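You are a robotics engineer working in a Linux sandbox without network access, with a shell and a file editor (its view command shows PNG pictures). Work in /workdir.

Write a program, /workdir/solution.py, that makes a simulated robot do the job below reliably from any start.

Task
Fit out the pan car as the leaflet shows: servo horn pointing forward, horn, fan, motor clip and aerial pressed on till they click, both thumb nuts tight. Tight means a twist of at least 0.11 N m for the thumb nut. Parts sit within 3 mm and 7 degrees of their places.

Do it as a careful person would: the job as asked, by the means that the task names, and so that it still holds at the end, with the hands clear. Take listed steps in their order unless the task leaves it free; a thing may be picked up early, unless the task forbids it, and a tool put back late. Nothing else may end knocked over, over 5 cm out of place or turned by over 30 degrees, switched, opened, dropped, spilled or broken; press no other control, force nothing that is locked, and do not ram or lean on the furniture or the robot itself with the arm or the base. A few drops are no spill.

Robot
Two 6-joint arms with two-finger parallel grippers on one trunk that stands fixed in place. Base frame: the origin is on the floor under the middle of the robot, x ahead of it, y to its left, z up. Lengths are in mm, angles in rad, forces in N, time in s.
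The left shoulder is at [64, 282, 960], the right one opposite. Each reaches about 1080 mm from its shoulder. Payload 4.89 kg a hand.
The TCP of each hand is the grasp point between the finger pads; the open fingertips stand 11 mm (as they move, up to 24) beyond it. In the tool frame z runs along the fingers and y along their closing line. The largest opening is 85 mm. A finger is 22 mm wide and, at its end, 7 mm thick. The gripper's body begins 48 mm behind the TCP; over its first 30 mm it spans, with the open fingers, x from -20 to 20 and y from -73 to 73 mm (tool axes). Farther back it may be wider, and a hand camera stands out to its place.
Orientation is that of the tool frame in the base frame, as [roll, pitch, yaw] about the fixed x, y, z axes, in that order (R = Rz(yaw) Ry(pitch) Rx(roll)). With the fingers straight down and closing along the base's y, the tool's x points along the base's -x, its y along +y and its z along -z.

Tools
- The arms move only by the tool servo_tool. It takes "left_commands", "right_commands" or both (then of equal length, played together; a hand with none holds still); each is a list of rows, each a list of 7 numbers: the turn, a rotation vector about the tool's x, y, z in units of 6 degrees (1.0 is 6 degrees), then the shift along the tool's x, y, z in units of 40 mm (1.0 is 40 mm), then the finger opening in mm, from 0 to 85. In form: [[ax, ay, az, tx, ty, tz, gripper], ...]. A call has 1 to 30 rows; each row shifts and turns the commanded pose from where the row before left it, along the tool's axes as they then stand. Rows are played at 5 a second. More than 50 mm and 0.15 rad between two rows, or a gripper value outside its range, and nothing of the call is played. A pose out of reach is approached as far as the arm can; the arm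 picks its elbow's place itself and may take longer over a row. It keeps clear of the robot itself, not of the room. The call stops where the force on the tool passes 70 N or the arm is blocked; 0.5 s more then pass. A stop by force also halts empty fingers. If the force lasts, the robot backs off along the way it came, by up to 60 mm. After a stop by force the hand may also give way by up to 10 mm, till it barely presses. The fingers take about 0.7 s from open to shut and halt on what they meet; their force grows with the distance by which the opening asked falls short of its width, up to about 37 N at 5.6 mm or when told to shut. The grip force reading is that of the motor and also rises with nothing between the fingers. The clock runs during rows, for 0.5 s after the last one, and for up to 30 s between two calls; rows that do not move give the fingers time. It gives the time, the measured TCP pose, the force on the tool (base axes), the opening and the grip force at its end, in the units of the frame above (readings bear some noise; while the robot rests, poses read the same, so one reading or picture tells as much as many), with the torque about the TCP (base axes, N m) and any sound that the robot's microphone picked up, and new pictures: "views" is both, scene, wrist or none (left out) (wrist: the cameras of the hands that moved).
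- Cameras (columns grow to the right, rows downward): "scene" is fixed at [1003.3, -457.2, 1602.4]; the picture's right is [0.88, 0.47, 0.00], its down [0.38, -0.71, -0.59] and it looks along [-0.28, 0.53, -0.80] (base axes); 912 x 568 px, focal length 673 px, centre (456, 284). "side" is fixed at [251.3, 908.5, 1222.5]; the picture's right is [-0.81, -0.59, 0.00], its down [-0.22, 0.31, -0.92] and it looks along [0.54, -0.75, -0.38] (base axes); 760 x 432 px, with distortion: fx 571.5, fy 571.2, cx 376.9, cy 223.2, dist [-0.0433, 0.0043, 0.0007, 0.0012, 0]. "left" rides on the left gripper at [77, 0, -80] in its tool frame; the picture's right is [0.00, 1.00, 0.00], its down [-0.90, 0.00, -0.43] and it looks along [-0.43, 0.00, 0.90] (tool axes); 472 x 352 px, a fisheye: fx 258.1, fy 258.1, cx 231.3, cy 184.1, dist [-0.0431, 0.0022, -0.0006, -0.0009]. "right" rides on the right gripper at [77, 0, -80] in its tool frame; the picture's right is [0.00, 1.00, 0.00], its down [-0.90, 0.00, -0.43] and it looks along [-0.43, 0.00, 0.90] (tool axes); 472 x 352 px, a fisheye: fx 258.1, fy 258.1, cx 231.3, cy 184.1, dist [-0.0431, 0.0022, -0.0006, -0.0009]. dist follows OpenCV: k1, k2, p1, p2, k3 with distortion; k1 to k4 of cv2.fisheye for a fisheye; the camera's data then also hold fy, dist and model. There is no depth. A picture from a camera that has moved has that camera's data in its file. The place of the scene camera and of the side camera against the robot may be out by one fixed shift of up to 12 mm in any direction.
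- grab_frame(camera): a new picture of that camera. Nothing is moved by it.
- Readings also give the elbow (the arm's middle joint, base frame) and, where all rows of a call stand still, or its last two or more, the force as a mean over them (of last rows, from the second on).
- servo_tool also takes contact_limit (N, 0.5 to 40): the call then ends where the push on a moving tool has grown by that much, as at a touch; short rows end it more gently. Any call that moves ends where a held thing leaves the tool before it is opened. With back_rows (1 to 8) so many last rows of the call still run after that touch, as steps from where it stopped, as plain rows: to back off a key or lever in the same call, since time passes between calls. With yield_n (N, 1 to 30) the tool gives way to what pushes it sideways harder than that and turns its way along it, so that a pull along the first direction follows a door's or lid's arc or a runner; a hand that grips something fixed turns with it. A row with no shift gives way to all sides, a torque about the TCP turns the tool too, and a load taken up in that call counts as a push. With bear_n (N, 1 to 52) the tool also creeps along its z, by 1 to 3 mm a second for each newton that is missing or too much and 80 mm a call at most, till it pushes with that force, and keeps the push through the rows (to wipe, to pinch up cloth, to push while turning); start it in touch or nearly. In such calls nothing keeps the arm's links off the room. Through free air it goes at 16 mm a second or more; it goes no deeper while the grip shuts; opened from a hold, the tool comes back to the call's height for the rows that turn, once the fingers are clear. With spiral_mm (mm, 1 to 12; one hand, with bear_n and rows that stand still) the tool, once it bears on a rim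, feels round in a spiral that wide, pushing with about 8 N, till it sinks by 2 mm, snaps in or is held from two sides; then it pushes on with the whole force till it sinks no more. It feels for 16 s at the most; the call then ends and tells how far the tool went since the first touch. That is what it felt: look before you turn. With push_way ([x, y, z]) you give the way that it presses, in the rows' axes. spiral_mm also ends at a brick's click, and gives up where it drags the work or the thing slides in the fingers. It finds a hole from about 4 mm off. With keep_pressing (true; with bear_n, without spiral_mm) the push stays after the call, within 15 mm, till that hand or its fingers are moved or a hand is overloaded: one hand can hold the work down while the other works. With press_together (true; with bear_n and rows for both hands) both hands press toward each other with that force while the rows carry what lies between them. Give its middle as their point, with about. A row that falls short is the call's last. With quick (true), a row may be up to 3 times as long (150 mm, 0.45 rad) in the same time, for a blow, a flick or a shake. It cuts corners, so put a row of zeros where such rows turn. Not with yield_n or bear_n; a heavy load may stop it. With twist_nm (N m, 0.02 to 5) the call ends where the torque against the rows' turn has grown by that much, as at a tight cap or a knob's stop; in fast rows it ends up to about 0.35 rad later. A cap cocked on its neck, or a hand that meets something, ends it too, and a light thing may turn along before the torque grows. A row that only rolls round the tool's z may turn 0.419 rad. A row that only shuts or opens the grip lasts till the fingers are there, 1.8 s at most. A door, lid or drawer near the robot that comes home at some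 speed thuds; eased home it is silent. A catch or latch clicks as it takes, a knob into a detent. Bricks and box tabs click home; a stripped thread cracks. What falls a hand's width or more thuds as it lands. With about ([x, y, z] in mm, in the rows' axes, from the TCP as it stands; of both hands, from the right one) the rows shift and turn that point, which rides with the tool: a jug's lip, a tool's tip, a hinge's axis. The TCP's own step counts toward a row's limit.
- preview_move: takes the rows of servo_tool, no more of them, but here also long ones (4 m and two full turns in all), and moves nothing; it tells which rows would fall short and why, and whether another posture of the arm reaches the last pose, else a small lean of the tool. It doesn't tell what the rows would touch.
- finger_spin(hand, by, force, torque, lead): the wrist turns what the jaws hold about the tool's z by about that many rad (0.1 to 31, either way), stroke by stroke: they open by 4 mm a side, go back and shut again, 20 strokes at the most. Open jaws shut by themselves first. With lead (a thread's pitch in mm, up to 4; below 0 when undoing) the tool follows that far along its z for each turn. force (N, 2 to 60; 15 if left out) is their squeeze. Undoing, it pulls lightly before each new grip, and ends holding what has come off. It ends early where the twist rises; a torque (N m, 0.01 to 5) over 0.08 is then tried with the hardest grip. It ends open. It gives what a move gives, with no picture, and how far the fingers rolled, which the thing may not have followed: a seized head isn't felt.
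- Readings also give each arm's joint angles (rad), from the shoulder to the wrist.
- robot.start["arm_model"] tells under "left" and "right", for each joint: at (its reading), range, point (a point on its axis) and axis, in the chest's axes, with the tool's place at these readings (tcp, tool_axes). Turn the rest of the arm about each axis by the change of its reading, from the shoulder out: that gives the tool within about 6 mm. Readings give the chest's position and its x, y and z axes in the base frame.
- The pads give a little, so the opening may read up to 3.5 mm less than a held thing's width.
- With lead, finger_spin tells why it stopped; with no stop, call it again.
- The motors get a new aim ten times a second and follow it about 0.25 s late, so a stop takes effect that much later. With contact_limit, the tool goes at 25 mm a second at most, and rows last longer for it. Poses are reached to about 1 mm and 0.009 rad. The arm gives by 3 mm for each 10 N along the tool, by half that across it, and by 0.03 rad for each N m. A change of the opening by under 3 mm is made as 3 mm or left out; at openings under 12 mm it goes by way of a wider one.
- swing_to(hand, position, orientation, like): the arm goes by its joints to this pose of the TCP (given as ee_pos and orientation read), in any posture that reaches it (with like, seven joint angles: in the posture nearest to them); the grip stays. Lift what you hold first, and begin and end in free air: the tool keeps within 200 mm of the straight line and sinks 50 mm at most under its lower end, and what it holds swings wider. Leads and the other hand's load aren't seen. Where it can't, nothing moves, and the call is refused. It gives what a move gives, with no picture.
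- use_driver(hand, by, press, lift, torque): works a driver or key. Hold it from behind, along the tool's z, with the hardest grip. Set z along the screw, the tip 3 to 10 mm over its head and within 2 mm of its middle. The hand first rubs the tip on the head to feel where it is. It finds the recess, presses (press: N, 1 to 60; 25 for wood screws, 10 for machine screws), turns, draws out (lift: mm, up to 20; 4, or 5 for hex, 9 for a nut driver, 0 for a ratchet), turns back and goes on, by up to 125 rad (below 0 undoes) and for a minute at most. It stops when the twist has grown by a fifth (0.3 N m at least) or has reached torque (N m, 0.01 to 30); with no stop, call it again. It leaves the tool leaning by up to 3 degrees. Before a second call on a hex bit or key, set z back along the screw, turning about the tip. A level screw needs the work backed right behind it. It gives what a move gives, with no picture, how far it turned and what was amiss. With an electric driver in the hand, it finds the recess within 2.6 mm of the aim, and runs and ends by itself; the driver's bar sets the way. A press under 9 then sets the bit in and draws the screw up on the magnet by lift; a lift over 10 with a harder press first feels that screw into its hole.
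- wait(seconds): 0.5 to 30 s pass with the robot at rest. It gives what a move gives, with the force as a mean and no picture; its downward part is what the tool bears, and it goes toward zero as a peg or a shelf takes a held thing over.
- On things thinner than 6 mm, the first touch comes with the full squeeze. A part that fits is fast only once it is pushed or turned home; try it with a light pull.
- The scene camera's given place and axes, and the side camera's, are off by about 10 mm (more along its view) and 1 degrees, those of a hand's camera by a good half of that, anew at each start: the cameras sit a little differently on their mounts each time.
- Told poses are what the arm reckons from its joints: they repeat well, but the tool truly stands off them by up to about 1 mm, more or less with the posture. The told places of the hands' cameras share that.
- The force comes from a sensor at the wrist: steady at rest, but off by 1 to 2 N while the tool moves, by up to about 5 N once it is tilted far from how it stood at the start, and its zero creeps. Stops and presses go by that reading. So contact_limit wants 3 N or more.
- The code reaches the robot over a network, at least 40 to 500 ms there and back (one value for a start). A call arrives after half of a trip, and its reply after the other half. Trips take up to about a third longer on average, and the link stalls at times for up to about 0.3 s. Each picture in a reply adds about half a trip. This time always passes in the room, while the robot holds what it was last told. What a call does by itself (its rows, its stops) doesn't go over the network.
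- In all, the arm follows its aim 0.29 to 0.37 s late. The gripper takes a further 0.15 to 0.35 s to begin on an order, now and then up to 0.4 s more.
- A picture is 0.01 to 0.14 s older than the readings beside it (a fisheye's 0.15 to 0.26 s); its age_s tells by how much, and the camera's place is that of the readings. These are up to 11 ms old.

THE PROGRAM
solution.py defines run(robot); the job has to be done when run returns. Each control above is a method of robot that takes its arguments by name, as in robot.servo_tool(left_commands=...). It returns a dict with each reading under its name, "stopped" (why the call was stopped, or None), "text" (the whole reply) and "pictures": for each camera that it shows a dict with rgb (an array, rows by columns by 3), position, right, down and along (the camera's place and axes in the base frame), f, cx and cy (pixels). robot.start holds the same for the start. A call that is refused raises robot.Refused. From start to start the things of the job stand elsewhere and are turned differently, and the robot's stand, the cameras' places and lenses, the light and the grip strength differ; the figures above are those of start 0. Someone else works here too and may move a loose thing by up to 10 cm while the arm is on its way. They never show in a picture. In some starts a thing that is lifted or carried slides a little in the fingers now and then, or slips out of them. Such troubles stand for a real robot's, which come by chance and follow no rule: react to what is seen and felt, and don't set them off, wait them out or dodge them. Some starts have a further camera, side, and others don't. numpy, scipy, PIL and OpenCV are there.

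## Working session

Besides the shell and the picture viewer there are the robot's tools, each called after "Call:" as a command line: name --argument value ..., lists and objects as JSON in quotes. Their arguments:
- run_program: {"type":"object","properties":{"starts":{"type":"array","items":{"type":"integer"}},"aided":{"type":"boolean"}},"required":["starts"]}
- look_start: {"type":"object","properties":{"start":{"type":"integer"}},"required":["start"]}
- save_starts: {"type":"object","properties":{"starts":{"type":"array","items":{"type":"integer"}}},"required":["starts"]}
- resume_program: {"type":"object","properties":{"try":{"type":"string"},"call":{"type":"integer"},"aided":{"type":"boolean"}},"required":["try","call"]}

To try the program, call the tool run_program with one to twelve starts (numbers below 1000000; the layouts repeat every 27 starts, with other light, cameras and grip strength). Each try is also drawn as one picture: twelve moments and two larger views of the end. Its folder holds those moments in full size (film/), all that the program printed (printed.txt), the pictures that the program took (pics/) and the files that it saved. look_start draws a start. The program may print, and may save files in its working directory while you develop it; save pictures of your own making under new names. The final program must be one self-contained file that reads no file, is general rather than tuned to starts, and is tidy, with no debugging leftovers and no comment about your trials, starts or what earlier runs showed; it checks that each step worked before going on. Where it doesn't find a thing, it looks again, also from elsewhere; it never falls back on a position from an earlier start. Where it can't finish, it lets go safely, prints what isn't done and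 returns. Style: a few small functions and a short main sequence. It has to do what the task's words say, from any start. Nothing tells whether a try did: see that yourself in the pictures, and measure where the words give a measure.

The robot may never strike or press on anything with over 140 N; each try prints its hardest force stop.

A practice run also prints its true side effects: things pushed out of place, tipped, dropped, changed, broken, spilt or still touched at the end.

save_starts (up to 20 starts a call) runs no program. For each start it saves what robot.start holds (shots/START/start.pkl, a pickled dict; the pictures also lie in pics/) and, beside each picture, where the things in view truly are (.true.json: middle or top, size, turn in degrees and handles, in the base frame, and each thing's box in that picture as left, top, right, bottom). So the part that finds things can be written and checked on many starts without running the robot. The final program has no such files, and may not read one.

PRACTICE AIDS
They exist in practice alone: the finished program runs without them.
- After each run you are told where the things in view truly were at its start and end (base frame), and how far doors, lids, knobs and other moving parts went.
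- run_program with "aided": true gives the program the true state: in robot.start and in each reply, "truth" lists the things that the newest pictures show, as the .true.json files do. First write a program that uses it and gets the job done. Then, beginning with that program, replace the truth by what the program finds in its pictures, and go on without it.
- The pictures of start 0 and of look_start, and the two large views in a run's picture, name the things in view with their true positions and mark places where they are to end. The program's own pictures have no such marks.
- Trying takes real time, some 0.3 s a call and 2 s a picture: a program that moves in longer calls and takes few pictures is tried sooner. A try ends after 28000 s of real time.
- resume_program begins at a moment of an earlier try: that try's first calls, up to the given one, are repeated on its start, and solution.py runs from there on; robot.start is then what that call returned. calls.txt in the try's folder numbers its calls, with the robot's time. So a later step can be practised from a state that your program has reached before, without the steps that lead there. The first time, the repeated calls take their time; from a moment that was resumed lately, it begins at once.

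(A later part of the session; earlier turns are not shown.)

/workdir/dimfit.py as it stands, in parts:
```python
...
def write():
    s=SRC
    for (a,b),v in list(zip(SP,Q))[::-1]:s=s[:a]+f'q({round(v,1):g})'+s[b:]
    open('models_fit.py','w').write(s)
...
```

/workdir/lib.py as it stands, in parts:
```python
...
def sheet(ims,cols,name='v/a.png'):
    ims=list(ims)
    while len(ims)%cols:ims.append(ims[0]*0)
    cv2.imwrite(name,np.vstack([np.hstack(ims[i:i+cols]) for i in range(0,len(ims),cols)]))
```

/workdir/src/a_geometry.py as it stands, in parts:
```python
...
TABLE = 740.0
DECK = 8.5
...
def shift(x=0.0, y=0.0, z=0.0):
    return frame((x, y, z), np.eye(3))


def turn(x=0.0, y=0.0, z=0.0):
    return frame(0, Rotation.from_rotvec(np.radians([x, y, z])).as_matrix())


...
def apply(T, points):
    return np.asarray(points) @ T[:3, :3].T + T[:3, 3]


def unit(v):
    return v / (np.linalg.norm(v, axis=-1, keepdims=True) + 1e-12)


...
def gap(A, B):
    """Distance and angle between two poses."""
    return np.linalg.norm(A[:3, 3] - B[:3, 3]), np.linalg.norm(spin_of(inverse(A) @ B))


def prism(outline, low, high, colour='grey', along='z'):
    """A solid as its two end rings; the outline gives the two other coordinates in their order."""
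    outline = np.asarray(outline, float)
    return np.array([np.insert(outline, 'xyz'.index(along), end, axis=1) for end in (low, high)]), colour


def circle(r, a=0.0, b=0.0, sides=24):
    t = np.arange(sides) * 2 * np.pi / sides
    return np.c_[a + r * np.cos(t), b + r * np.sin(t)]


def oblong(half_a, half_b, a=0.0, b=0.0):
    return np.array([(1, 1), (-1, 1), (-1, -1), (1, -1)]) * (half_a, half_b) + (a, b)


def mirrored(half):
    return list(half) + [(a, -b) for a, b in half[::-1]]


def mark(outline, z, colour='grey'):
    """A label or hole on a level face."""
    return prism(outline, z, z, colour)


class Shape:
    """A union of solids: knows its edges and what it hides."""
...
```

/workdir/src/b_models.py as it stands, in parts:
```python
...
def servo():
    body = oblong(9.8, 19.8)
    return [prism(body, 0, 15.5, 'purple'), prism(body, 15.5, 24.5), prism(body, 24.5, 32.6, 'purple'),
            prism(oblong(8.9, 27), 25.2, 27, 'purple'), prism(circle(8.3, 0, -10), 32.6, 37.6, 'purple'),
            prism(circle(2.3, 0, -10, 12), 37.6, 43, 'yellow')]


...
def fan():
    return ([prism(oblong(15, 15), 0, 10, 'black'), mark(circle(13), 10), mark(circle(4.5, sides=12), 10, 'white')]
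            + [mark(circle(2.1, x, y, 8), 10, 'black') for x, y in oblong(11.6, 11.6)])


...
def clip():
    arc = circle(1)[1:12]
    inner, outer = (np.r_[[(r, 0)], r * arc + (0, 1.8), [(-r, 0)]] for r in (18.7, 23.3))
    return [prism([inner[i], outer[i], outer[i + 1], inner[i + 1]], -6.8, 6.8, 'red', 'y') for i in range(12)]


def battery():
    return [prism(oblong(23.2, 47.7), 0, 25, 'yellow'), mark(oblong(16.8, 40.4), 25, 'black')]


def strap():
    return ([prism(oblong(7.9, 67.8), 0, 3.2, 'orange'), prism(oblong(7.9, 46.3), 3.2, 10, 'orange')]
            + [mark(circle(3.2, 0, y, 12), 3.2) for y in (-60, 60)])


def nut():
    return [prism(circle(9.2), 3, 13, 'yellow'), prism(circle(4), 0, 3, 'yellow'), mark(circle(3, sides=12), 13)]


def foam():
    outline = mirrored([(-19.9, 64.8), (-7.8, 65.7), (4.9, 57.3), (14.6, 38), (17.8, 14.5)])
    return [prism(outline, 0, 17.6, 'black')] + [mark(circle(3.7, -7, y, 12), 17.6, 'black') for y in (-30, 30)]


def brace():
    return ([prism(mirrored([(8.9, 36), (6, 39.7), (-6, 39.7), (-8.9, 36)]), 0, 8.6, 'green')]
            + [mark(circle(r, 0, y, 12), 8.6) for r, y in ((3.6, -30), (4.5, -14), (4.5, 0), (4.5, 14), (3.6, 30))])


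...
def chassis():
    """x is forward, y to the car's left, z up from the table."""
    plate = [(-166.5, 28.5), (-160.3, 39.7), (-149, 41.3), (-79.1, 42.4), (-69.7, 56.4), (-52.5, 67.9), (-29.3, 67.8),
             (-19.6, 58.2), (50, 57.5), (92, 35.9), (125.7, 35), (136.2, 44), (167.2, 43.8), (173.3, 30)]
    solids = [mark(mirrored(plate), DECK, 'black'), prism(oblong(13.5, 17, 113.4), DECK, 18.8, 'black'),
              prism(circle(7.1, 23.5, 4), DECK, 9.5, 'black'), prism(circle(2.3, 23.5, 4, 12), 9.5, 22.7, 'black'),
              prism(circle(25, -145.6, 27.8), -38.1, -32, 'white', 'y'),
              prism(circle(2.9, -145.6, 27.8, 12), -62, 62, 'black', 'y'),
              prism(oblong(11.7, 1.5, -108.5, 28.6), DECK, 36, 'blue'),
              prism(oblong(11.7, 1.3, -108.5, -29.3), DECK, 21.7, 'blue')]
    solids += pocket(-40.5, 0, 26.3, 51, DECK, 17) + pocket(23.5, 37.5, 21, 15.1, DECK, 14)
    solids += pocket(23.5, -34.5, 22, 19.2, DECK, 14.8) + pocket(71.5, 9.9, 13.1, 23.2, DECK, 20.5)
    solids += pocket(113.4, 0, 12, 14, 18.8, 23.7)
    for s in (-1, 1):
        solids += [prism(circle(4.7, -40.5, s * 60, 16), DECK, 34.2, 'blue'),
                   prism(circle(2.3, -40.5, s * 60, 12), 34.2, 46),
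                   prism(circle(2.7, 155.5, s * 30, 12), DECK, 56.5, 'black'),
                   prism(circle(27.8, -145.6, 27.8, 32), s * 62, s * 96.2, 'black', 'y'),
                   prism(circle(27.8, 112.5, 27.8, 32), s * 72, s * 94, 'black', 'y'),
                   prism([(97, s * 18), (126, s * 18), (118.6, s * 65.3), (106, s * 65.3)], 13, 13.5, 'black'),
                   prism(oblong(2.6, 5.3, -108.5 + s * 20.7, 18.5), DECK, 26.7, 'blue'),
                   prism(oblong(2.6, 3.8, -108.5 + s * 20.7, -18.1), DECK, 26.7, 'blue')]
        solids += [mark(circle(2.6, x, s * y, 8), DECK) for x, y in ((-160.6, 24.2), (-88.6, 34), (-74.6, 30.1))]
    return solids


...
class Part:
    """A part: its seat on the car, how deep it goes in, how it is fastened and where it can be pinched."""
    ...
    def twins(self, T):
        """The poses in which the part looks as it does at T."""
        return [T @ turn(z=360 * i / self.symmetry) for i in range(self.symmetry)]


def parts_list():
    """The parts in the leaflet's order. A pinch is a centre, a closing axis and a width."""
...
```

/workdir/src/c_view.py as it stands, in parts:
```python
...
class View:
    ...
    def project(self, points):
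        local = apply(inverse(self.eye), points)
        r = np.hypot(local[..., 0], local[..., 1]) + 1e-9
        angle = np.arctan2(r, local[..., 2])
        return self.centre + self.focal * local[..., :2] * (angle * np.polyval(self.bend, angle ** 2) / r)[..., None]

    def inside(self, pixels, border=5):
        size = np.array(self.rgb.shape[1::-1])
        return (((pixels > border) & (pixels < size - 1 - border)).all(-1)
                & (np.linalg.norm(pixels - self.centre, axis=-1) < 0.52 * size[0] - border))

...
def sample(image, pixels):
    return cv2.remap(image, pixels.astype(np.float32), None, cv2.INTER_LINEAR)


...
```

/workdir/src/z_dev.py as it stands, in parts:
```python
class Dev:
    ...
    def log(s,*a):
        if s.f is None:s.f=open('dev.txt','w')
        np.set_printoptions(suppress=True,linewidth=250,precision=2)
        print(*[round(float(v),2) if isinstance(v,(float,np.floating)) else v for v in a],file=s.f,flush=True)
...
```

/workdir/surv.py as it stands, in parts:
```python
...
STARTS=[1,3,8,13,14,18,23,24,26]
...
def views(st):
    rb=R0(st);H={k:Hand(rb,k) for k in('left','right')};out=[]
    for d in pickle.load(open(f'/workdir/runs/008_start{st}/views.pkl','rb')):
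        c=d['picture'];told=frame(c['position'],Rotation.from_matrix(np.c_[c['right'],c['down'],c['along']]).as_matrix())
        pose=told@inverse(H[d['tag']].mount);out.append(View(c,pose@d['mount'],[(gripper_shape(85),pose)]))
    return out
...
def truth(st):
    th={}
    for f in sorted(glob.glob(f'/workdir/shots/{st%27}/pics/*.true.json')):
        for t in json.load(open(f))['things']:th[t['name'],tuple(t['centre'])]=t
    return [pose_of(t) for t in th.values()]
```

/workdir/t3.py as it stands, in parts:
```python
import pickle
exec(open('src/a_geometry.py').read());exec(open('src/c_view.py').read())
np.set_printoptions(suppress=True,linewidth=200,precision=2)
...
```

View /workdir/v/a.png

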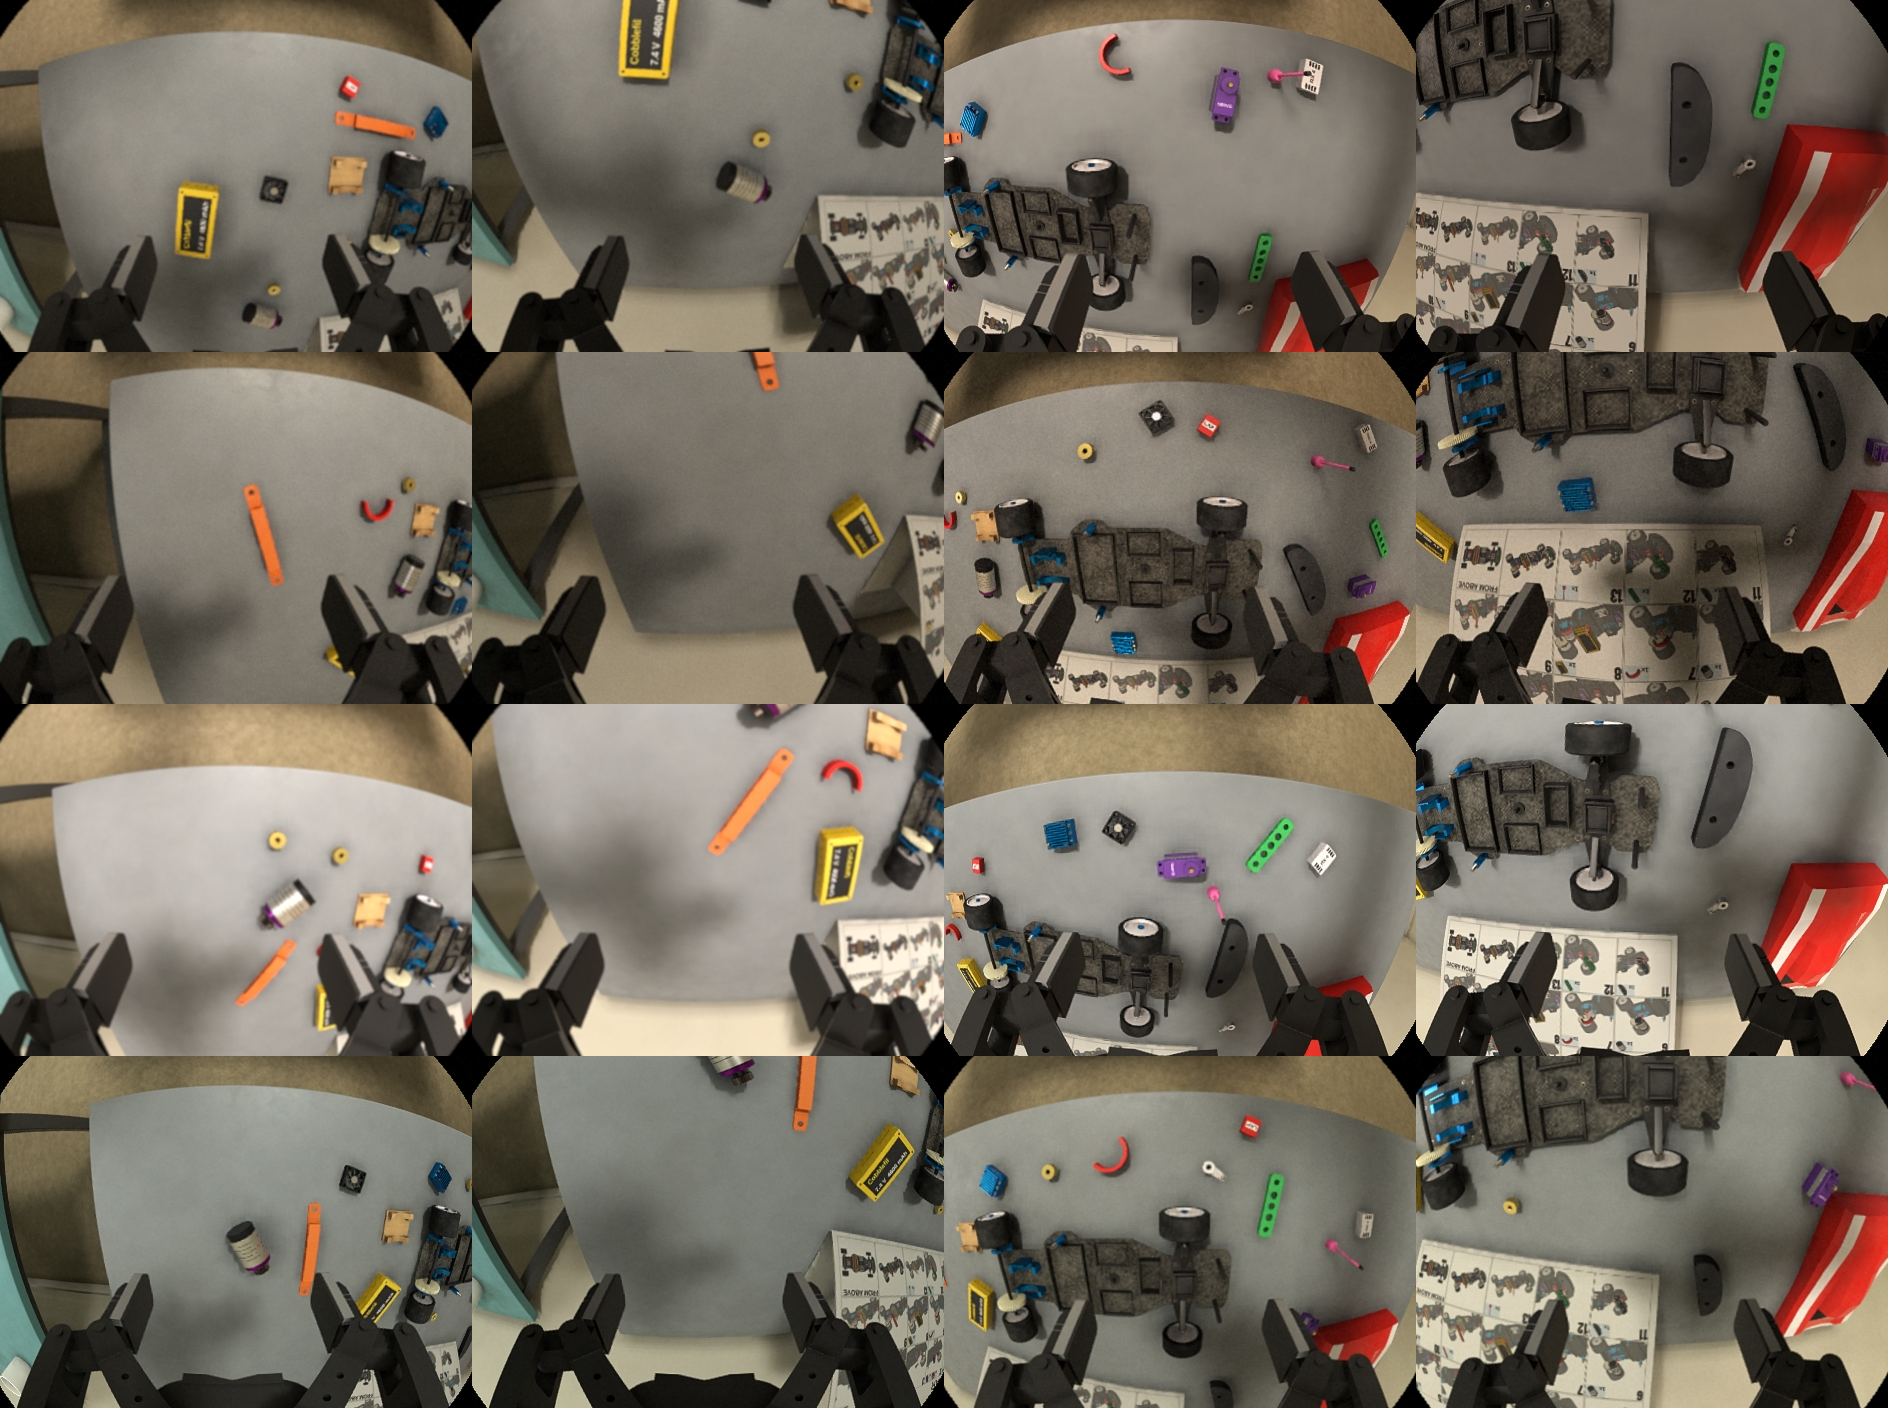

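```bash
cd /workdir; export OMP_NUM_THREADS=1; cat > src/d_find.py <<'E'

# ---------------------------------------------------------------- finding things

def tones(rgb):
    """Brightness and two hues, on a scale where exposure and colour cast are mere offsets."""
    mix = np.array([[0.25, 0.25, 0.25], [0.9, -0.9, 0], [0.45, 0.45, -0.9]], np.float32)
    return np.log(np.asarray(rgb, np.float32) + 25) @ mix.T


PAINTS = {name: tones(rgb) for name, rgb in dict(
    table=(120, 120, 120), grey=(125, 125, 120), white=(200, 200, 200), black=(50, 50, 52), red=(195, 45, 40),
    purple=(110, 50, 150), blue=(25, 95, 155), yellow=(190, 160, 50), orange=(225, 110, 45), green=(55, 150, 80),
    pink=(205, 75, 140), wood=(205, 165, 115)).items()}


def paint(shape, T, eye, project, size):
    """Draws a posed shape as seen from the eye: its tones against the table's, and where it covers."""
    image, cover = np.zeros((*size, 3), np.float32), np.zeros(size, np.uint8)
    solids = [(apply(T, rings.reshape(-1, 3)), colour, not np.ptp(rings[:, 0], axis=0).any()) for rings, colour in shape.solids]
    faces_eye = (eye - T[:3, 3]) @ T[:3, 2] > shape.high[2]
    for corners, colour, flat in sorted(solids, key=lambda s: (s[2], -np.linalg.norm(s[0].mean(0) - eye))):
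        if faces_eye or not flat:
            hull = cv2.convexHull(np.int32(np.round(16 * project(corners))))
            cv2.fillConvexPoly(image, hull, (PAINTS[colour] - PAINTS['table']).tolist(), shift=4)
            cv2.fillConvexPoly(cover, hull, 1, shift=4)
    return image, cover


def disc(radius):
    return cv2.getStructuringElement(cv2.MORPH_ELLIPSE, (2 * radius + 1,) * 2)


def open_field(view):
    """The pixels of a view that lie in the picture's circle and off the hand."""
    size = view.rgb.shape[:2]
    field = view.inside(np.dstack(np.meshgrid(np.arange(size[1]), np.arange(size[0]))), 2)
    for shape, T in view.blockers:
        field &= cv2.dilate(paint(shape, T, view.eye[:3, 3], view.project, size)[1], disc(5)) == 0
    return field.astype(np.float32)


class Chart:
    """Views of a stretch of the table, laid over each other as seen from straight above."""

    def __init__(self, views, low, high, cell):
        self.views, self.low, self.cell = views, np.array(low, float), cell
        self.places = np.dstack(np.meshgrid(*(np.arange(a, b, cell) for a, b in zip(low, high))))
        self.fields, self.layers = [open_field(view) for view in views], {}

    def points(self, height):
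        return np.insert(self.places.astype(np.float32), 2, TABLE + height, axis=2)

    def layer(self, height):
        """The mean tones at a height; the steeper and nearer a view, the more it counts."""
        if height not in self.layers:
            points, total, weight = self.points(height), 0, 1e-9
            for view, field in zip(self.views, self.fields):
                pixels, rays, shades = view.project(points), view.eye[:3, 3] - points, tones(view.smooth)
                share = sample(cv2.blur(cv2.erode(field, disc(4)), (9, 9)), pixels) * unit(rays)[..., 2] ** 16
                total = total + share[..., None] * sample(shades - np.median(shades[field > 0], axis=0), pixels)
                weight = weight + share
            self.layers[height] = np.float32(total / weight[..., None])
        return self.layers[height]

    def bare(self):
        """Where some view shows the plain table top."""
        points, bare = self.points(0), False
        for view, field in zip(self.views, self.fields):
            shades = tones(cv2.GaussianBlur(view.smooth, (0, 0), 1))
            rough = np.linalg.norm(cv2.morphologyEx(shades, cv2.MORPH_GRADIENT, disc(1)), axis=-1)
            hue = np.linalg.norm((shades - np.median(shades[field > 0], axis=0))[..., 1:], axis=-1)
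            plain = (field > 0) & (rough < 0.02 + 1.5 * np.percentile(rough[field > 0], 35)) & (hue < 0.15)
            _, patches, sizes, _ = cv2.connectedComponentsWithStats(cv2.erode(np.uint8(plain), disc(1)))
            wide = cv2.dilate(np.uint8((patches > 0) & (sizes[patches, cv2.CC_STAT_AREA] > 4000)), disc(2))
            bare = bare | (sample(wide, view.project(points)) > 0)
        return bare
E
cat > t7.py <<'E'
from surv import *
ims=[]
for st in STARTS[:9:1]:
    t=time.time();V=views(st);C=Chart(V,(590,-420),(1250,860),2);L=C.layer(10);B=C.bare();print(time.time()-t)
    mix=np.array([[0.25, 0.25, 0.25], [0.9, -0.9, 0], [0.45, 0.45, -0.9]])
    im=np.clip(np.exp(L@np.linalg.inv(mix).T)*145-25,0,255).astype(np.uint8)[:,:,::-1].copy()
    cv2.drawContours(im,cv2.findContours(np.uint8(B),cv2.RETR_LIST,cv2.CHAIN_APPROX_NONE)[0],-1,(0,255,0),1)
    ims.append(im.transpose(1,0,2)[::-1,::-1])
sheet(ims,3)
E
python t7.py | tail -2
```

```text
0.95442795753479
0.9981362819671631
```

View /workdir/v/a.png

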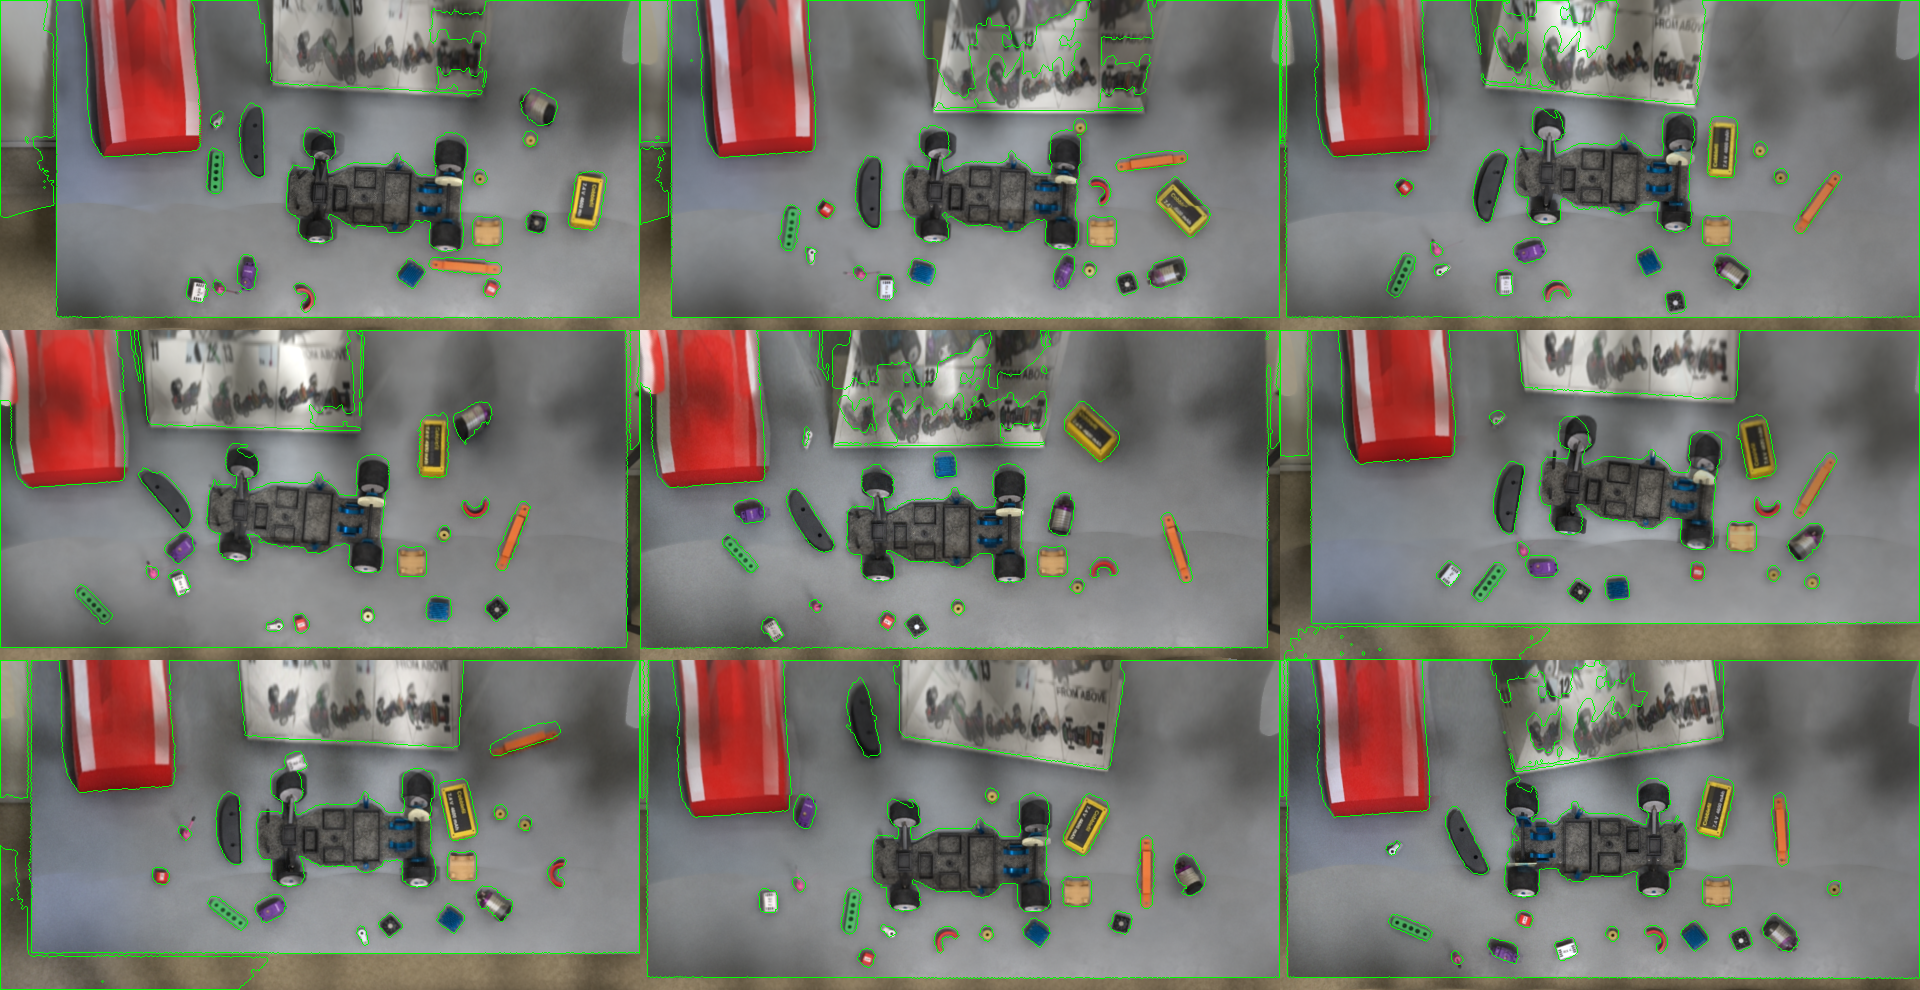

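```bash
cd /workdir; export OMP_NUM_THREADS=1; cat >> src/d_find.py <<'E'

    def cells(self, points):
        return (points[..., :2] - self.low) / self.cell

    def footprints(self, things, margin):
        cover = np.zeros(self.places.shape[:2], np.uint8)
        for shape, T in things:
            cover |= paint(shape, T, T[:3, 3] + (0, 0, 1e4), self.cells, cover.shape)[1]
        return cv2.dilate(cover, disc(round(margin / self.cell))) > 0

    def likeness(self, shape, T):
        """How well the shape, lying as T has it at the origin, matches each place."""
        half = int(np.linalg.norm(apply(T, shape.corners)[:, :2], axis=1).max() / self.cell) + 5
        image, cover = paint(shape, T, np.array([0, 0, 1e4]), lambda p: p[:, :2] / self.cell + half, (2 * half + 1,) * 2)
        window = np.float32(cv2.dilate(cover, disc(3)))
        image = cv2.GaussianBlur(image, (0, 0), 0.8)
        image = (image - image[window > 0].mean(0)) * window[..., None]
        layer, energy = self.layer(22 if 22 < apply(T, shape.corners)[:, 2].max() < 50 else 10), (image ** 2).sum()
        product = sum(cv2.filter2D(layer[..., k], -1, image[..., k]) for k in range(3))
        sums = cv2.filter2D(np.dstack([layer, (layer ** 2).sum(-1)]), -1, window)
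        variance = np.maximum(sums[..., 3] - (sums[..., :3] ** 2).sum(-1) / window.sum(), 0)
        return product / np.sqrt(energy * (variance + 0.1 * energy))

    def search(self, shape, rests, symmetry, allowed):
        """The likeliest poses of a shape at up to three different places, with their scores."""
        poses = [turn(z=yaw) @ rest for rest in rests for yaw in np.arange(0, 360 / symmetry, 15)]
        scores = np.array([self.likeness(shape, T) for T in poses])
        best, found = scores.max(0) * allowed, []
        for _ in range(3):
            at = np.unravel_index(best.argmax(), best.shape)
            found += [(best[at], shift(*self.places[at], TABLE) @ poses[scores[:, at[0], at[1]].argmax()])]
            best[np.linalg.norm(self.places - self.places[at], axis=-1) < 20] = 0
        return found


def lying(shape, R):
    """The pose in which the shape, turned by R, lies on the table's plane, centred on the origin."""
    corners = apply(R, shape.corners)
    x, y, _ = (corners.min(0) + corners.max(0)) / 2
    return shift(-x, -y, -corners[:, 2].min()) @ R
E
cat > t8.py <<'E'
from surv import *
P=parts_list();CAR=Shape(chassis(),2.5)
for st in STARTS:
    t=time.time();V=views(st);C=Chart(V,(590,-420),(1200,800),2);TR=truth(st);out=[]
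    C4=Chart(V,(590,-420),(1200,800),4)
    f=C4.search(CAR,[lying(CAR,np.eye(4))],1,1);T=[T for n,T in TR if n=='car'][0]
    out.append('car %.2f/%.2f %d,%d'%(f[0][0],f[1][0],*gap(f[0][1],T)))
    ok=~C.footprints([(CAR,T)],0)
    for p in P:
        if p.name.startswith('right'):continue
        f=C.search(p.shape,[lying(p.shape,turn(x=90*(p.name=='motor clip')))],p.symmetry,ok)
        tw=[W for n,T in TR if p.name.endswith(n) for W in (p.twins(T) if p.name!='motor clip' else [T])]
        g=[min((gap(W,T) for W in tw),key=lambda g:round(g[0])*1000+g[1]) for s,T in f]
        out.append(p.name.split()[-1][:5]+' '+'/'.join('%d%s'%(100*s,'*' if d<12 else '') for (s,T),(d,a) in zip(f,g))+' %d,%d'%g[0])
    print(st,'%.0fs'%(time.time()-t),' | '.join(out),flush=True)
E
python t8.py
```

```text
1 14s car 0.43/0.43 689,87 | trans 85*/42/42 1,4 | servo 65*/35/34 2,4 | horn 75*/61/58 1,13 | contr 82*/53/49 1,84 | recei 72*/64/57 3,4 | fan 49*/47/47 2,2 | motor 54*/53/48 2,2 | clip 68*/39/35 2,4 | batte 57*/36/36 2,5 | strap 65*/58/55 1,5 | nut 73*/71*/55 0,7 | bumpe 61/57*/56 414,2 | brace 44*/25/25 1,2 | aeria 60*/38/34 1,3
3 14s car 0.38/0.37 585,11 | trans 78*/44/44 1,3 | servo 57*/33/33 1,5 | horn 78*/67/64 1,0 | contr 82*/48/43 0,1 | recei 75*/62/55 1,1 | fan 45/44*/43 629,16 | motor 52*/49/49 0,2 | clip 84*/42/39 0,2 | batte 63*/35/34 1,0 | strap 53*/51/50 3,8 | nut 70*/59*/54 1,4 | bumpe 57/57*/54 262,91 | brace 50*/30/29 2,6 | aeria 65*/43/35 1,1
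8 14s car 0.39/0.38 628,11 | trans 83*/46/44 0,0 | servo 64*/34/34 3,1 | horn 77*/66/60 1,0 | contr 81*/50/43 0,3 | recei 72*/60/55 1,2 | fan 52/48/43 131,42 | motor 60*/47/43 1,5 | clip 73*/35/35 2,5 | batte 69*/39/33 1,3 | strap 62*/53/53 2,4 | nut 73*/73*/51 0,1 | bumpe 57/56/54 323,164 | brace 52*/32/29 1,5 | aeria 67*/37/37 0,0
13 14s car 0.37/0.37 120,84 | trans 81*/41/39 0,0 | servo 57*/32/32 1,174 | horn 75*/60/57 2,7 | contr 82*/56/47 2,3 | recei 79*/60/58 1,5 | fan 46*/39/38 1,4 | motor 51*/49/44 5,18 | clip 47*/37*/31 2,82 | batte 69*/36/36 1,1 | strap 61*/52/49 3,6 | nut 64*/55/54 1,7 | bumpe 67*/57/52 8,4 | brace 58*/29/29 1,0 | aeria 66*/36/35 1,5
14 13s car 0.38/0.38 358,89 | trans 85*/43/41 0,0 | servo 55*/31/31 1,6 | horn 80*/67/66 3,1 | contr 83*/56/47 7,86 | recei 81*/62/59 1,3 | fan 44/42*/40 349,42 | motor 74*/49/45 2,1 | clip 87*/33/33 1,7 | batte 60*/39/37 1,2 | strap 79*/66/61 4,3 | nut 68*/64*/54 1,5 | bumpe 63*/58/56 5,3 | brace 60*/31/30 4,0 | aeria 62*/36/33 2,4
18 13s car 0.37/0.36 576,8 | trans 87*/41/39 1,5 | servo 67*/37/36 2,4 | horn 78*/66/64 1,27 | contr 80*/53/47 2,8 | recei 71*/63/62 1,6 | fan 49/48/47* 499,34 | motor 63*/49/48 1,4 | clip 42*/38/38 4,95 | batte 65*/36/35 1,4 | strap 79*/63/62 3,0 | nut 74*/73*/54 1,0 | bumpe 61/55/54 333,9 | brace 48*/26/26 3,7 | aeria 69*/40/38 1,1
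23 15s car 0.41/0.40 548,89 | trans 82*/40/39 1,11 | servo 61*/35/33 2,3 | horn 77*/64/61 1,4 | contr 83*/55/49 1,7 | recei 75*/66/53 7,8 | fan 43*/43/42 1,9 | motor 60*/51/49 0,5 | clip 78*/40/38 2,11 | batte 73*/35/34 1,3 | strap 71*/57/53 7,3 | nut 73*/72*/50 1,2 | bumpe 56/54/54 12,2 | brace 58*/33/32 1,7 | aeria 60*/40/40 2,1
24 15s car 0.50/0.46 389,89 | trans 82*/44/41 1,9 | servo 61*/34/34 3,4 | horn 78*/60/56 2,3 | contr 83*/56/50 1,5 | recei 80*/57/53 2,2 | fan 42*/41/39 0,0 | motor 70*/49/44 0,1 | clip 86*/36/36* 0,1 | batte 76*/36/34 1,2 | strap 85*/68/67 3,0 | nut 69*/67*/49 1,6 | bumpe 58*/52/51 11,2 | brace 53*/31/28 1,6 | aeria 69*/38/35 1,1
26 16s car 0.47/0.42 434,89 | trans 87*/47/39 1,2 | servo 51*/37/32 1,176 | horn 67/63/62 722,136 | contr 83*/54/48 0,6 | recei 70*/69/56 2,2 | fan 52/44/42 629,21 | motor 56*/45/43 0,4 | clip 78*/37/36 0,4 | batte 75*/39/35 1,0 | strap 73*/62/59 4,3 | nut 69*/63*/49 2,4 | bumpe 58*/54*/50 10,2 | brace 50*/31/31 1,7 | aeria 63*/40/39 1,1
```

```bash
cd /workdir; export OMP_NUM_THREADS=1; python - <<'E'
s=open('src/d_find.py').read()
a=s.index("    solids = [(apply(T, rings.reshape");b=s.index("    return image, cover")
s=s[:a]+"""    faces_eye = (eye - T[:3, 3]) @ T[:3, 2] > shape.high[2]
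    for rings, colour in sorted(shape.solids, key=lambda solid: apply(T, solid[0])[..., 2].max()):
        pixels, flat = np.int32(np.round(16 * project(apply(T, rings)))), (rings[0] == rings[1]).all()
        if faces_eye or not flat:
            outline = [pixels[0] if flat else cv2.convexHull(pixels.reshape(-1, 2))]
            cv2.fillPoly(image, outline, (PAINTS[colour] - PAINTS['table']).tolist(), shift=4)
            cv2.fillPoly(cover, outline, 1, shift=4)
"""+s[b:]
s=s.replace("lambda p: p[:, :2] / self.cell + half","lambda p: p[..., :2] / self.cell + half").replace("wood=(205, 165, 115))","wood=(205, 165, 115), carbon=(85, 82, 78), cream=(200, 195, 165))")
s=s.replace("cv2.dilate(cover, disc(3))","cv2.dilate(cover, disc(3 + half // 12))").replace("/ self.cell) + 5\n","/ self.cell * 1.1) + 5\n")
open('src/d_find.py','w').write(s)
s=open('src/a_geometry.py').read()
s=s.replace("def mark(outline, z, colour='grey'):","def mark(outline, z, colour='black'):")
open('src/a_geometry.py','w').write(s)
s=open('src/b_models.py').read()
s=s.replace("mark(mirrored(plate), DECK, 'black')","mark(mirrored(plate), DECK, 'carbon')").replace("-38.1, -32, 'white'","-38.1, -32, 'cream'")
s=s.replace(", 10, 'black') for x, y in oblong(11.6",", 10) for x, y in oblong(11.6").replace("25, 'black')]","25)]").replace("17.6, 'black') for y","17.6) for y").replace("mark(circle(2.6, x, s * y, 8), DECK)","mark(circle(2.6, x, s * y, 8), DECK, 'grey')")
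s=s.replace("mark(circle(3.2, 0, y, 12), 3.2)","mark(circle(3.2, 0, y, 12), 3.2, 'carbon')").replace("mark(circle(r, 0, y, 12), 8.6)","mark(circle(r, 0, y, 12), 8.6, 'carbon')")
open('src/b_models.py','w').write(s)
E
cat > t9.py <<'E'
from surv import *
P=parts_list();CAR=Shape(chassis(),2.5)
mix=np.array([[0.25, 0.25, 0.25], [0.9, -0.9, 0], [0.45, 0.45, -0.9]])
rgb=lambda L:np.clip(np.exp(L@np.linalg.inv(mix).T)*145-25,0,255)
acc={};ims=[]
for st in STARTS:
    V=views(st);C=Chart(V,(590,-420),(1200,800),2);TR=truth(st);row=[]
    for p in P+[Part('car',CAR,0,0,1,[])]:
        if p.name.startswith('right'):continue
        T=[T for n,T in TR if p.name.endswith(n)][0];L=C.layer(22 if 22<apply(T,p.shape.corners)[:,2].max()-740<50 else 10)
        im,cv=paint(p.shape,T,T[:3,3]+(0,0,1e4),C.cells,L.shape[:2]);ring=(cv2.dilate(cv,disc(5))-cv2.dilate(cv,disc(2)))>0;bg=np.median(L[ring],axis=0)
        for c,t in PAINTS.items():
            m=np.uint8((abs(im-(t-PAINTS['table'])).sum(-1)<1e-4)&(cv>0))
            m=cv2.erode(m,np.ones((2,2)))>0
            if m.sum()>3:acc.setdefault((c,p.name),[]).append(np.median(L[m],axis=0)-bg)
        if st in(1,13,18,26) and p.name!='car':
            u,v=C.cells(apply(T,p.shape.middle)).round().astype(int);f=lambda A:cv2.resize(np.pad(rgb(A),((30,30),(30,30),(0,0)))[v+10:v+50,u+10:u+50,::-1].astype(np.uint8),None,fx=3,fy=3,interpolation=0)
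            ims.append(np.vstack([f(im),f(L-bg)]))
for k,v in sorted(acc.items()):print(k,rgb(np.mean(v,0)).round(),np.std(v,0))
sheet(ims,14)
E
python t9.py
```

```text
('black', 'aerial') [200.  94. 139.] [0.02 0.04 0.02]
('black', 'battery') [74. 71. 70.] [0.06 0.   0.02]
('black', 'car') [53. 52. 51.] [0.04 0.   0.  ]
('black', 'fan') [43. 42. 42.] [0.04 0.   0.  ]
('black', 'foam bumper') [68. 67. 69.] [0.04 0.   0.01]
('black', 'horn') [118. 113. 111.] [0.24 0.01 0.01]
('black', 'left thumb nut') [108.  90.  41.] [0.13 0.02 0.05]
('black', 'motor') [50. 48. 46.] [0.06 0.   0.02]
('black', 'receiver') [157. 153. 154.] [0.07 0.01 0.02]
('blue', 'car') [19. 53. 79.] [0.06 0.09 0.07]
('blue', 'speed controller') [  9.  70. 111.] [0.1  0.06 0.05]
('carbon', 'brace') [37. 90. 46.] [0.08 0.06 0.01]
('carbon', 'car') [82. 78. 74.] [0.02 0.   0.01]
('carbon', 'strap') [185. 109.  69.] [0.03 0.09 0.14]
('cream', 'car') [162. 155. 129.] [0.09 0.02 0.03]
('green', 'brace') [ 78. 165.  94.] [0.02 0.02 0.  ]
('grey', 'car') [84. 79. 72.] [0.05 0.01 0.01]
('grey', 'motor') [149. 142. 131.] [0.11 0.01 0.02]
('grey', 'speed controller') [ 32.  71. 102.] [0.05 0.08 0.07]
('orange', 'strap') [207. 116.  65.] [0.03 0.06 0.07]
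('pink', 'aerial') [156.  78. 109.] [0.07 0.05 0.01]
('purple', 'motor') [111.  69. 103.] [0.22 0.14 0.07]
('purple', 'servo') [109.  70. 137.] [0.02 0.03 0.03]
('red', 'motor clip') [172.  59.  56.] [0.05 0.11 0.07]
('red', 'transponder') [190.  60.  56.] [0.06 0.1  0.07]
('white', 'fan') [150. 145. 141.] [0.11 0.02 0.05]
('white', 'horn') [184. 179. 177.] [0.05 0.01 0.01]
('white', 'receiver') [216. 212. 214.] [0.04 0.02 0.03]
('white', 'transponder') [198. 164. 165.] [0.03 0.05 0.03]
('yellow', 'battery') [234. 204.  74.] [0.03 0.03 0.09]
('yellow', 'left thumb nut') [170. 149.  85.] [0.09 0.02 0.04]
('yellow', 'servo') [107.  66. 131.] [0.02 0.03 0.04]
```

View /workdir/v/a.png

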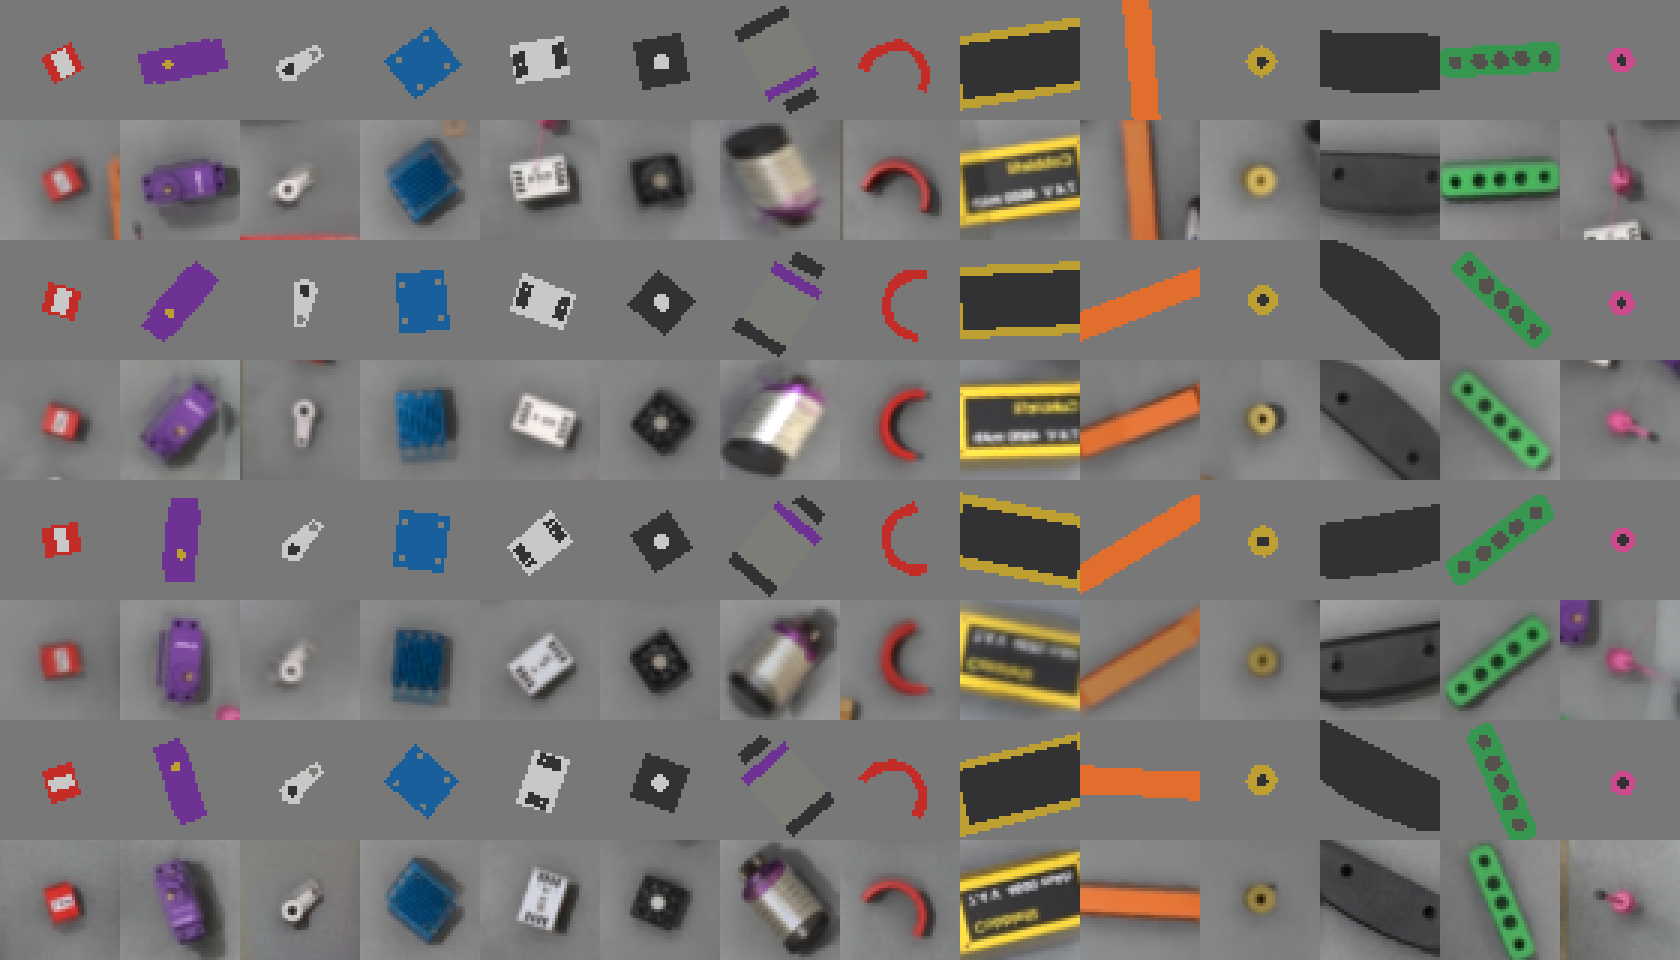

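```bash
cd /workdir; export OMP_NUM_THREADS=1; python - <<'E'
s=open('src/d_find.py').read()
a=s.index("PAINTS = ");b=s.index("def paint(")
s=s[:a]+"""PAINTS = {name: tones(rgb) for name, rgb in dict(
    table=(120, 120, 120), grey=(140, 135, 128), white=(205, 202, 202), black=(52, 51, 51), carbon=(82, 78, 74),
    red=(190, 55, 52), purple=(108, 62, 138), blue=(12, 68, 108), yellow=(215, 185, 70), brass=(175, 150, 80),
    orange=(210, 112, 58), green=(75, 168, 92), pink=(195, 78, 132), wood=(205, 165, 115), cream=(175, 168, 138)).items()}


"""+s[b:]
a=s.index("        image, cover = paint(shape, T, np.array([0, 0, 1e4])");b=s.index("        image = (image - image[window")
s=s[:a]+"""        size = 2 * half + 1
        image, cover = paint(shape, T, np.array([0, 0, 1e4]), lambda p: 4 * (p[..., :2] / self.cell + half) + 1.5, (4 * size,) * 2)
        window = np.float32(cv2.dilate(cv2.resize(cover, (size, size)), disc(4 + half // 12)))
        image = cv2.resize(cv2.GaussianBlur(image, (0, 0), 3.6), (size, size))
"""+s[b:]
s=s.replace("/ self.cell * 1.1) + 5","/ self.cell * 1.1) + 6")
open('src/d_find.py','w').write(s)
s=open('src/b_models.py').read()
s=s.replace("3, 13, 'yellow'), prism(circle(4), 0, 3, 'yellow')","3, 13, 'brass'), prism(circle(4), 0, 3, 'brass')").replace("37.6, 43, 'yellow'","37.6, 43, 'brass'").replace("8.6, 'carbon')","8.6)")
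open('src/b_models.py','w').write(s)
E
sed -i 's/for st in STARTS:/for st in STARTS[int(sys.argv[1])::2]:/' t8.py; (python t8.py 0 > v/o1.txt & python t8.py 1 > v/o2.txt; wait); cat v/o1.txt v/o2.txt
```

```text
1 17s car 0.62/0.45 4,2 | trans 86*/52/49 1,4 | servo 72*/41/37 2,4 | horn 71*/53/51 1,13 | contr 86*/50/41 1,84 | recei 60*/55/55 1,4 | fan 87*/57/57 2,2 | motor 63*/46/45 2,2 | clip 74*/38/36 1,9 | batte 62*/46/45 2,5 | strap 78*/65/62 1,5 | nut 86*/81*/57 0,7 | bumpe 73*/62/59 5,2 | brace 76*/43/41 1,2 | aeria 72*/42/40 1,3
8 16s car 0.57/0.42 5,2 | trans 85*/52/50 0,0 | servo 70*/38/37 3,1 | horn 79*/54/54 1,0 | contr 88*/49/42 0,3 | recei 66*/51/48 3,88 | fan 87*/61/55 2,3 | motor 63*/47/45 1,5 | clip 80*/37/35 2,5 | batte 72*/40/40 1,3 | strap 76*/65/64 2,4 | nut 86*/84*/55 0,1 | bumpe 65/63/60 13,15 | brace 79*/48/44 1,5 | aeria 82*/43/41 0,0
14 17s car 0.67/0.46 5,0 | trans 88*/50/49 0,0 | servo 61*/39/36 1,174 | horn 75*/60/58 1,1 | contr 87*/55/44 7,86 | recei 76*/55/53 1,3 | fan 87*/61/59 0,3 | motor 74*/47/45 2,1 | clip 91*/36/34 1,7 | batte 61*/47/45 1,2 | strap 87*/74/71 4,3 | nut 84*/79*/55 1,5 | bumpe 76*/63/63 2,3 | brace 86*/51/48 2,0 | aeria 80*/43/40 2,4
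23 18s car 0.61/0.46 7,0 | trans 84*/47/47 1,11 | servo 65*/35/34 2,3 | horn 81*/55/54 1,4 | contr 89*/52/42 1,6 | recei 66*/57/49 7,6 | fan 90*/61/59 1,5 | motor 65*/45/43 0,5 | clip 84*/39/37 2,11 | batte 76*/42/39 1,3 | strap 81*/69/66 7,3 | nut 85*/85*/52 1,2 | bumpe 66*/61/57 9,2 | brace 81*/52/48 1,7 | aeria 72*/51/49 0,1
26 18s car 0.57/0.45 7,0 | trans 89*/51/49 1,2 | servo 56*/37/36 1,176 | horn 61*/61/55 0,2 | contr 87*/52/47 0,6 | recei 60*/59/52 2,2 | fan 88*/60/58 1,8 | motor 60*/47/46 0,4 | clip 83*/37/37* 1,4 | batte 77*/43/42 1,0 | strap 83*/72/69 4,3 | nut 87*/79*/52 1,4 | bumpe 70*/63/58 4,2 | brace 75*/50/48 1,6 | aeria 76*/49/41 1,1
3 17s car 0.62/0.49 1,2 | trans 80*/51/50 1,3 | servo 68*/40/38 1,175 | horn 79*/60/56 1,0 | contr 88*/51/42 0,1 | recei 68*/58/53 1,1 | fan 88*/58/56 1,1 | motor 57*/44/43 0,2 | clip 88*/40/39 0,2 | batte 65*/46/42 1,0 | strap 69*/61/61 3,8 | nut 82*/74*/55 1,4 | bumpe 64*/60/60 5,0 | brace 76*/46/46 2,6 | aeria 78*/52/46 1,1
13 16s car 0.55/0.42 2,4 | trans 84*/49/46 0,0 | servo 67*/38/35 1,174 | horn 73*/52/52 1,8 | contr 87*/55/43 0,3 | recei 71*/53/51 1,9 | fan 89*/67/64 1,4 | motor 50*/45/42 1,3 | clip 51*/40*/33 2,82 | batte 69*/43/40 1,1 | strap 74*/64/62 3,6 | nut 77*/57/53 1,7 | bumpe 76*/63/63 8,4 | brace 86*/50/50 1,0 | aeria 81*/44/41 2,5
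18 17s car 0.59/0.46 4,5 | trans 87*/50/50 1,5 | servo 76*/43/39 2,4 | horn 75*/61/58 1,27 | contr 88*/52/46 2,6 | recei 65*/61/55 1,9 | fan 89*/58/54 2,3 | motor 68*/45/44 0,4 | clip 46*/40*/38 4,95 | batte 69*/40/40 1,4 | strap 87*/72/71 3,0 | nut 87*/84*/54 1,0 | bumpe 62*/59/57 5,4 | brace 76*/45/44 1,7 | aeria 80*/49/44 3,1
24 18s car 0.69/0.51 5,0 | trans 84*/50/49 1,6 | servo 70*/38/37 3,176 | horn 79*/56/50 2,3 | contr 88*/54/46 1,5 | recei 70*/49/48 2,2 | fan 93*/57/56 0,0 | motor 77*/45/45 2,1 | clip 89*/38*/36 0,1 | batte 78*/43/41 1,2 | strap 90*/76/74 3,0 | nut 82*/78*/53 1,3 | bumpe 71*/60/58 11,2 | brace 78*/45/44 1,6 | aeria 81*/44/42 1,1
```

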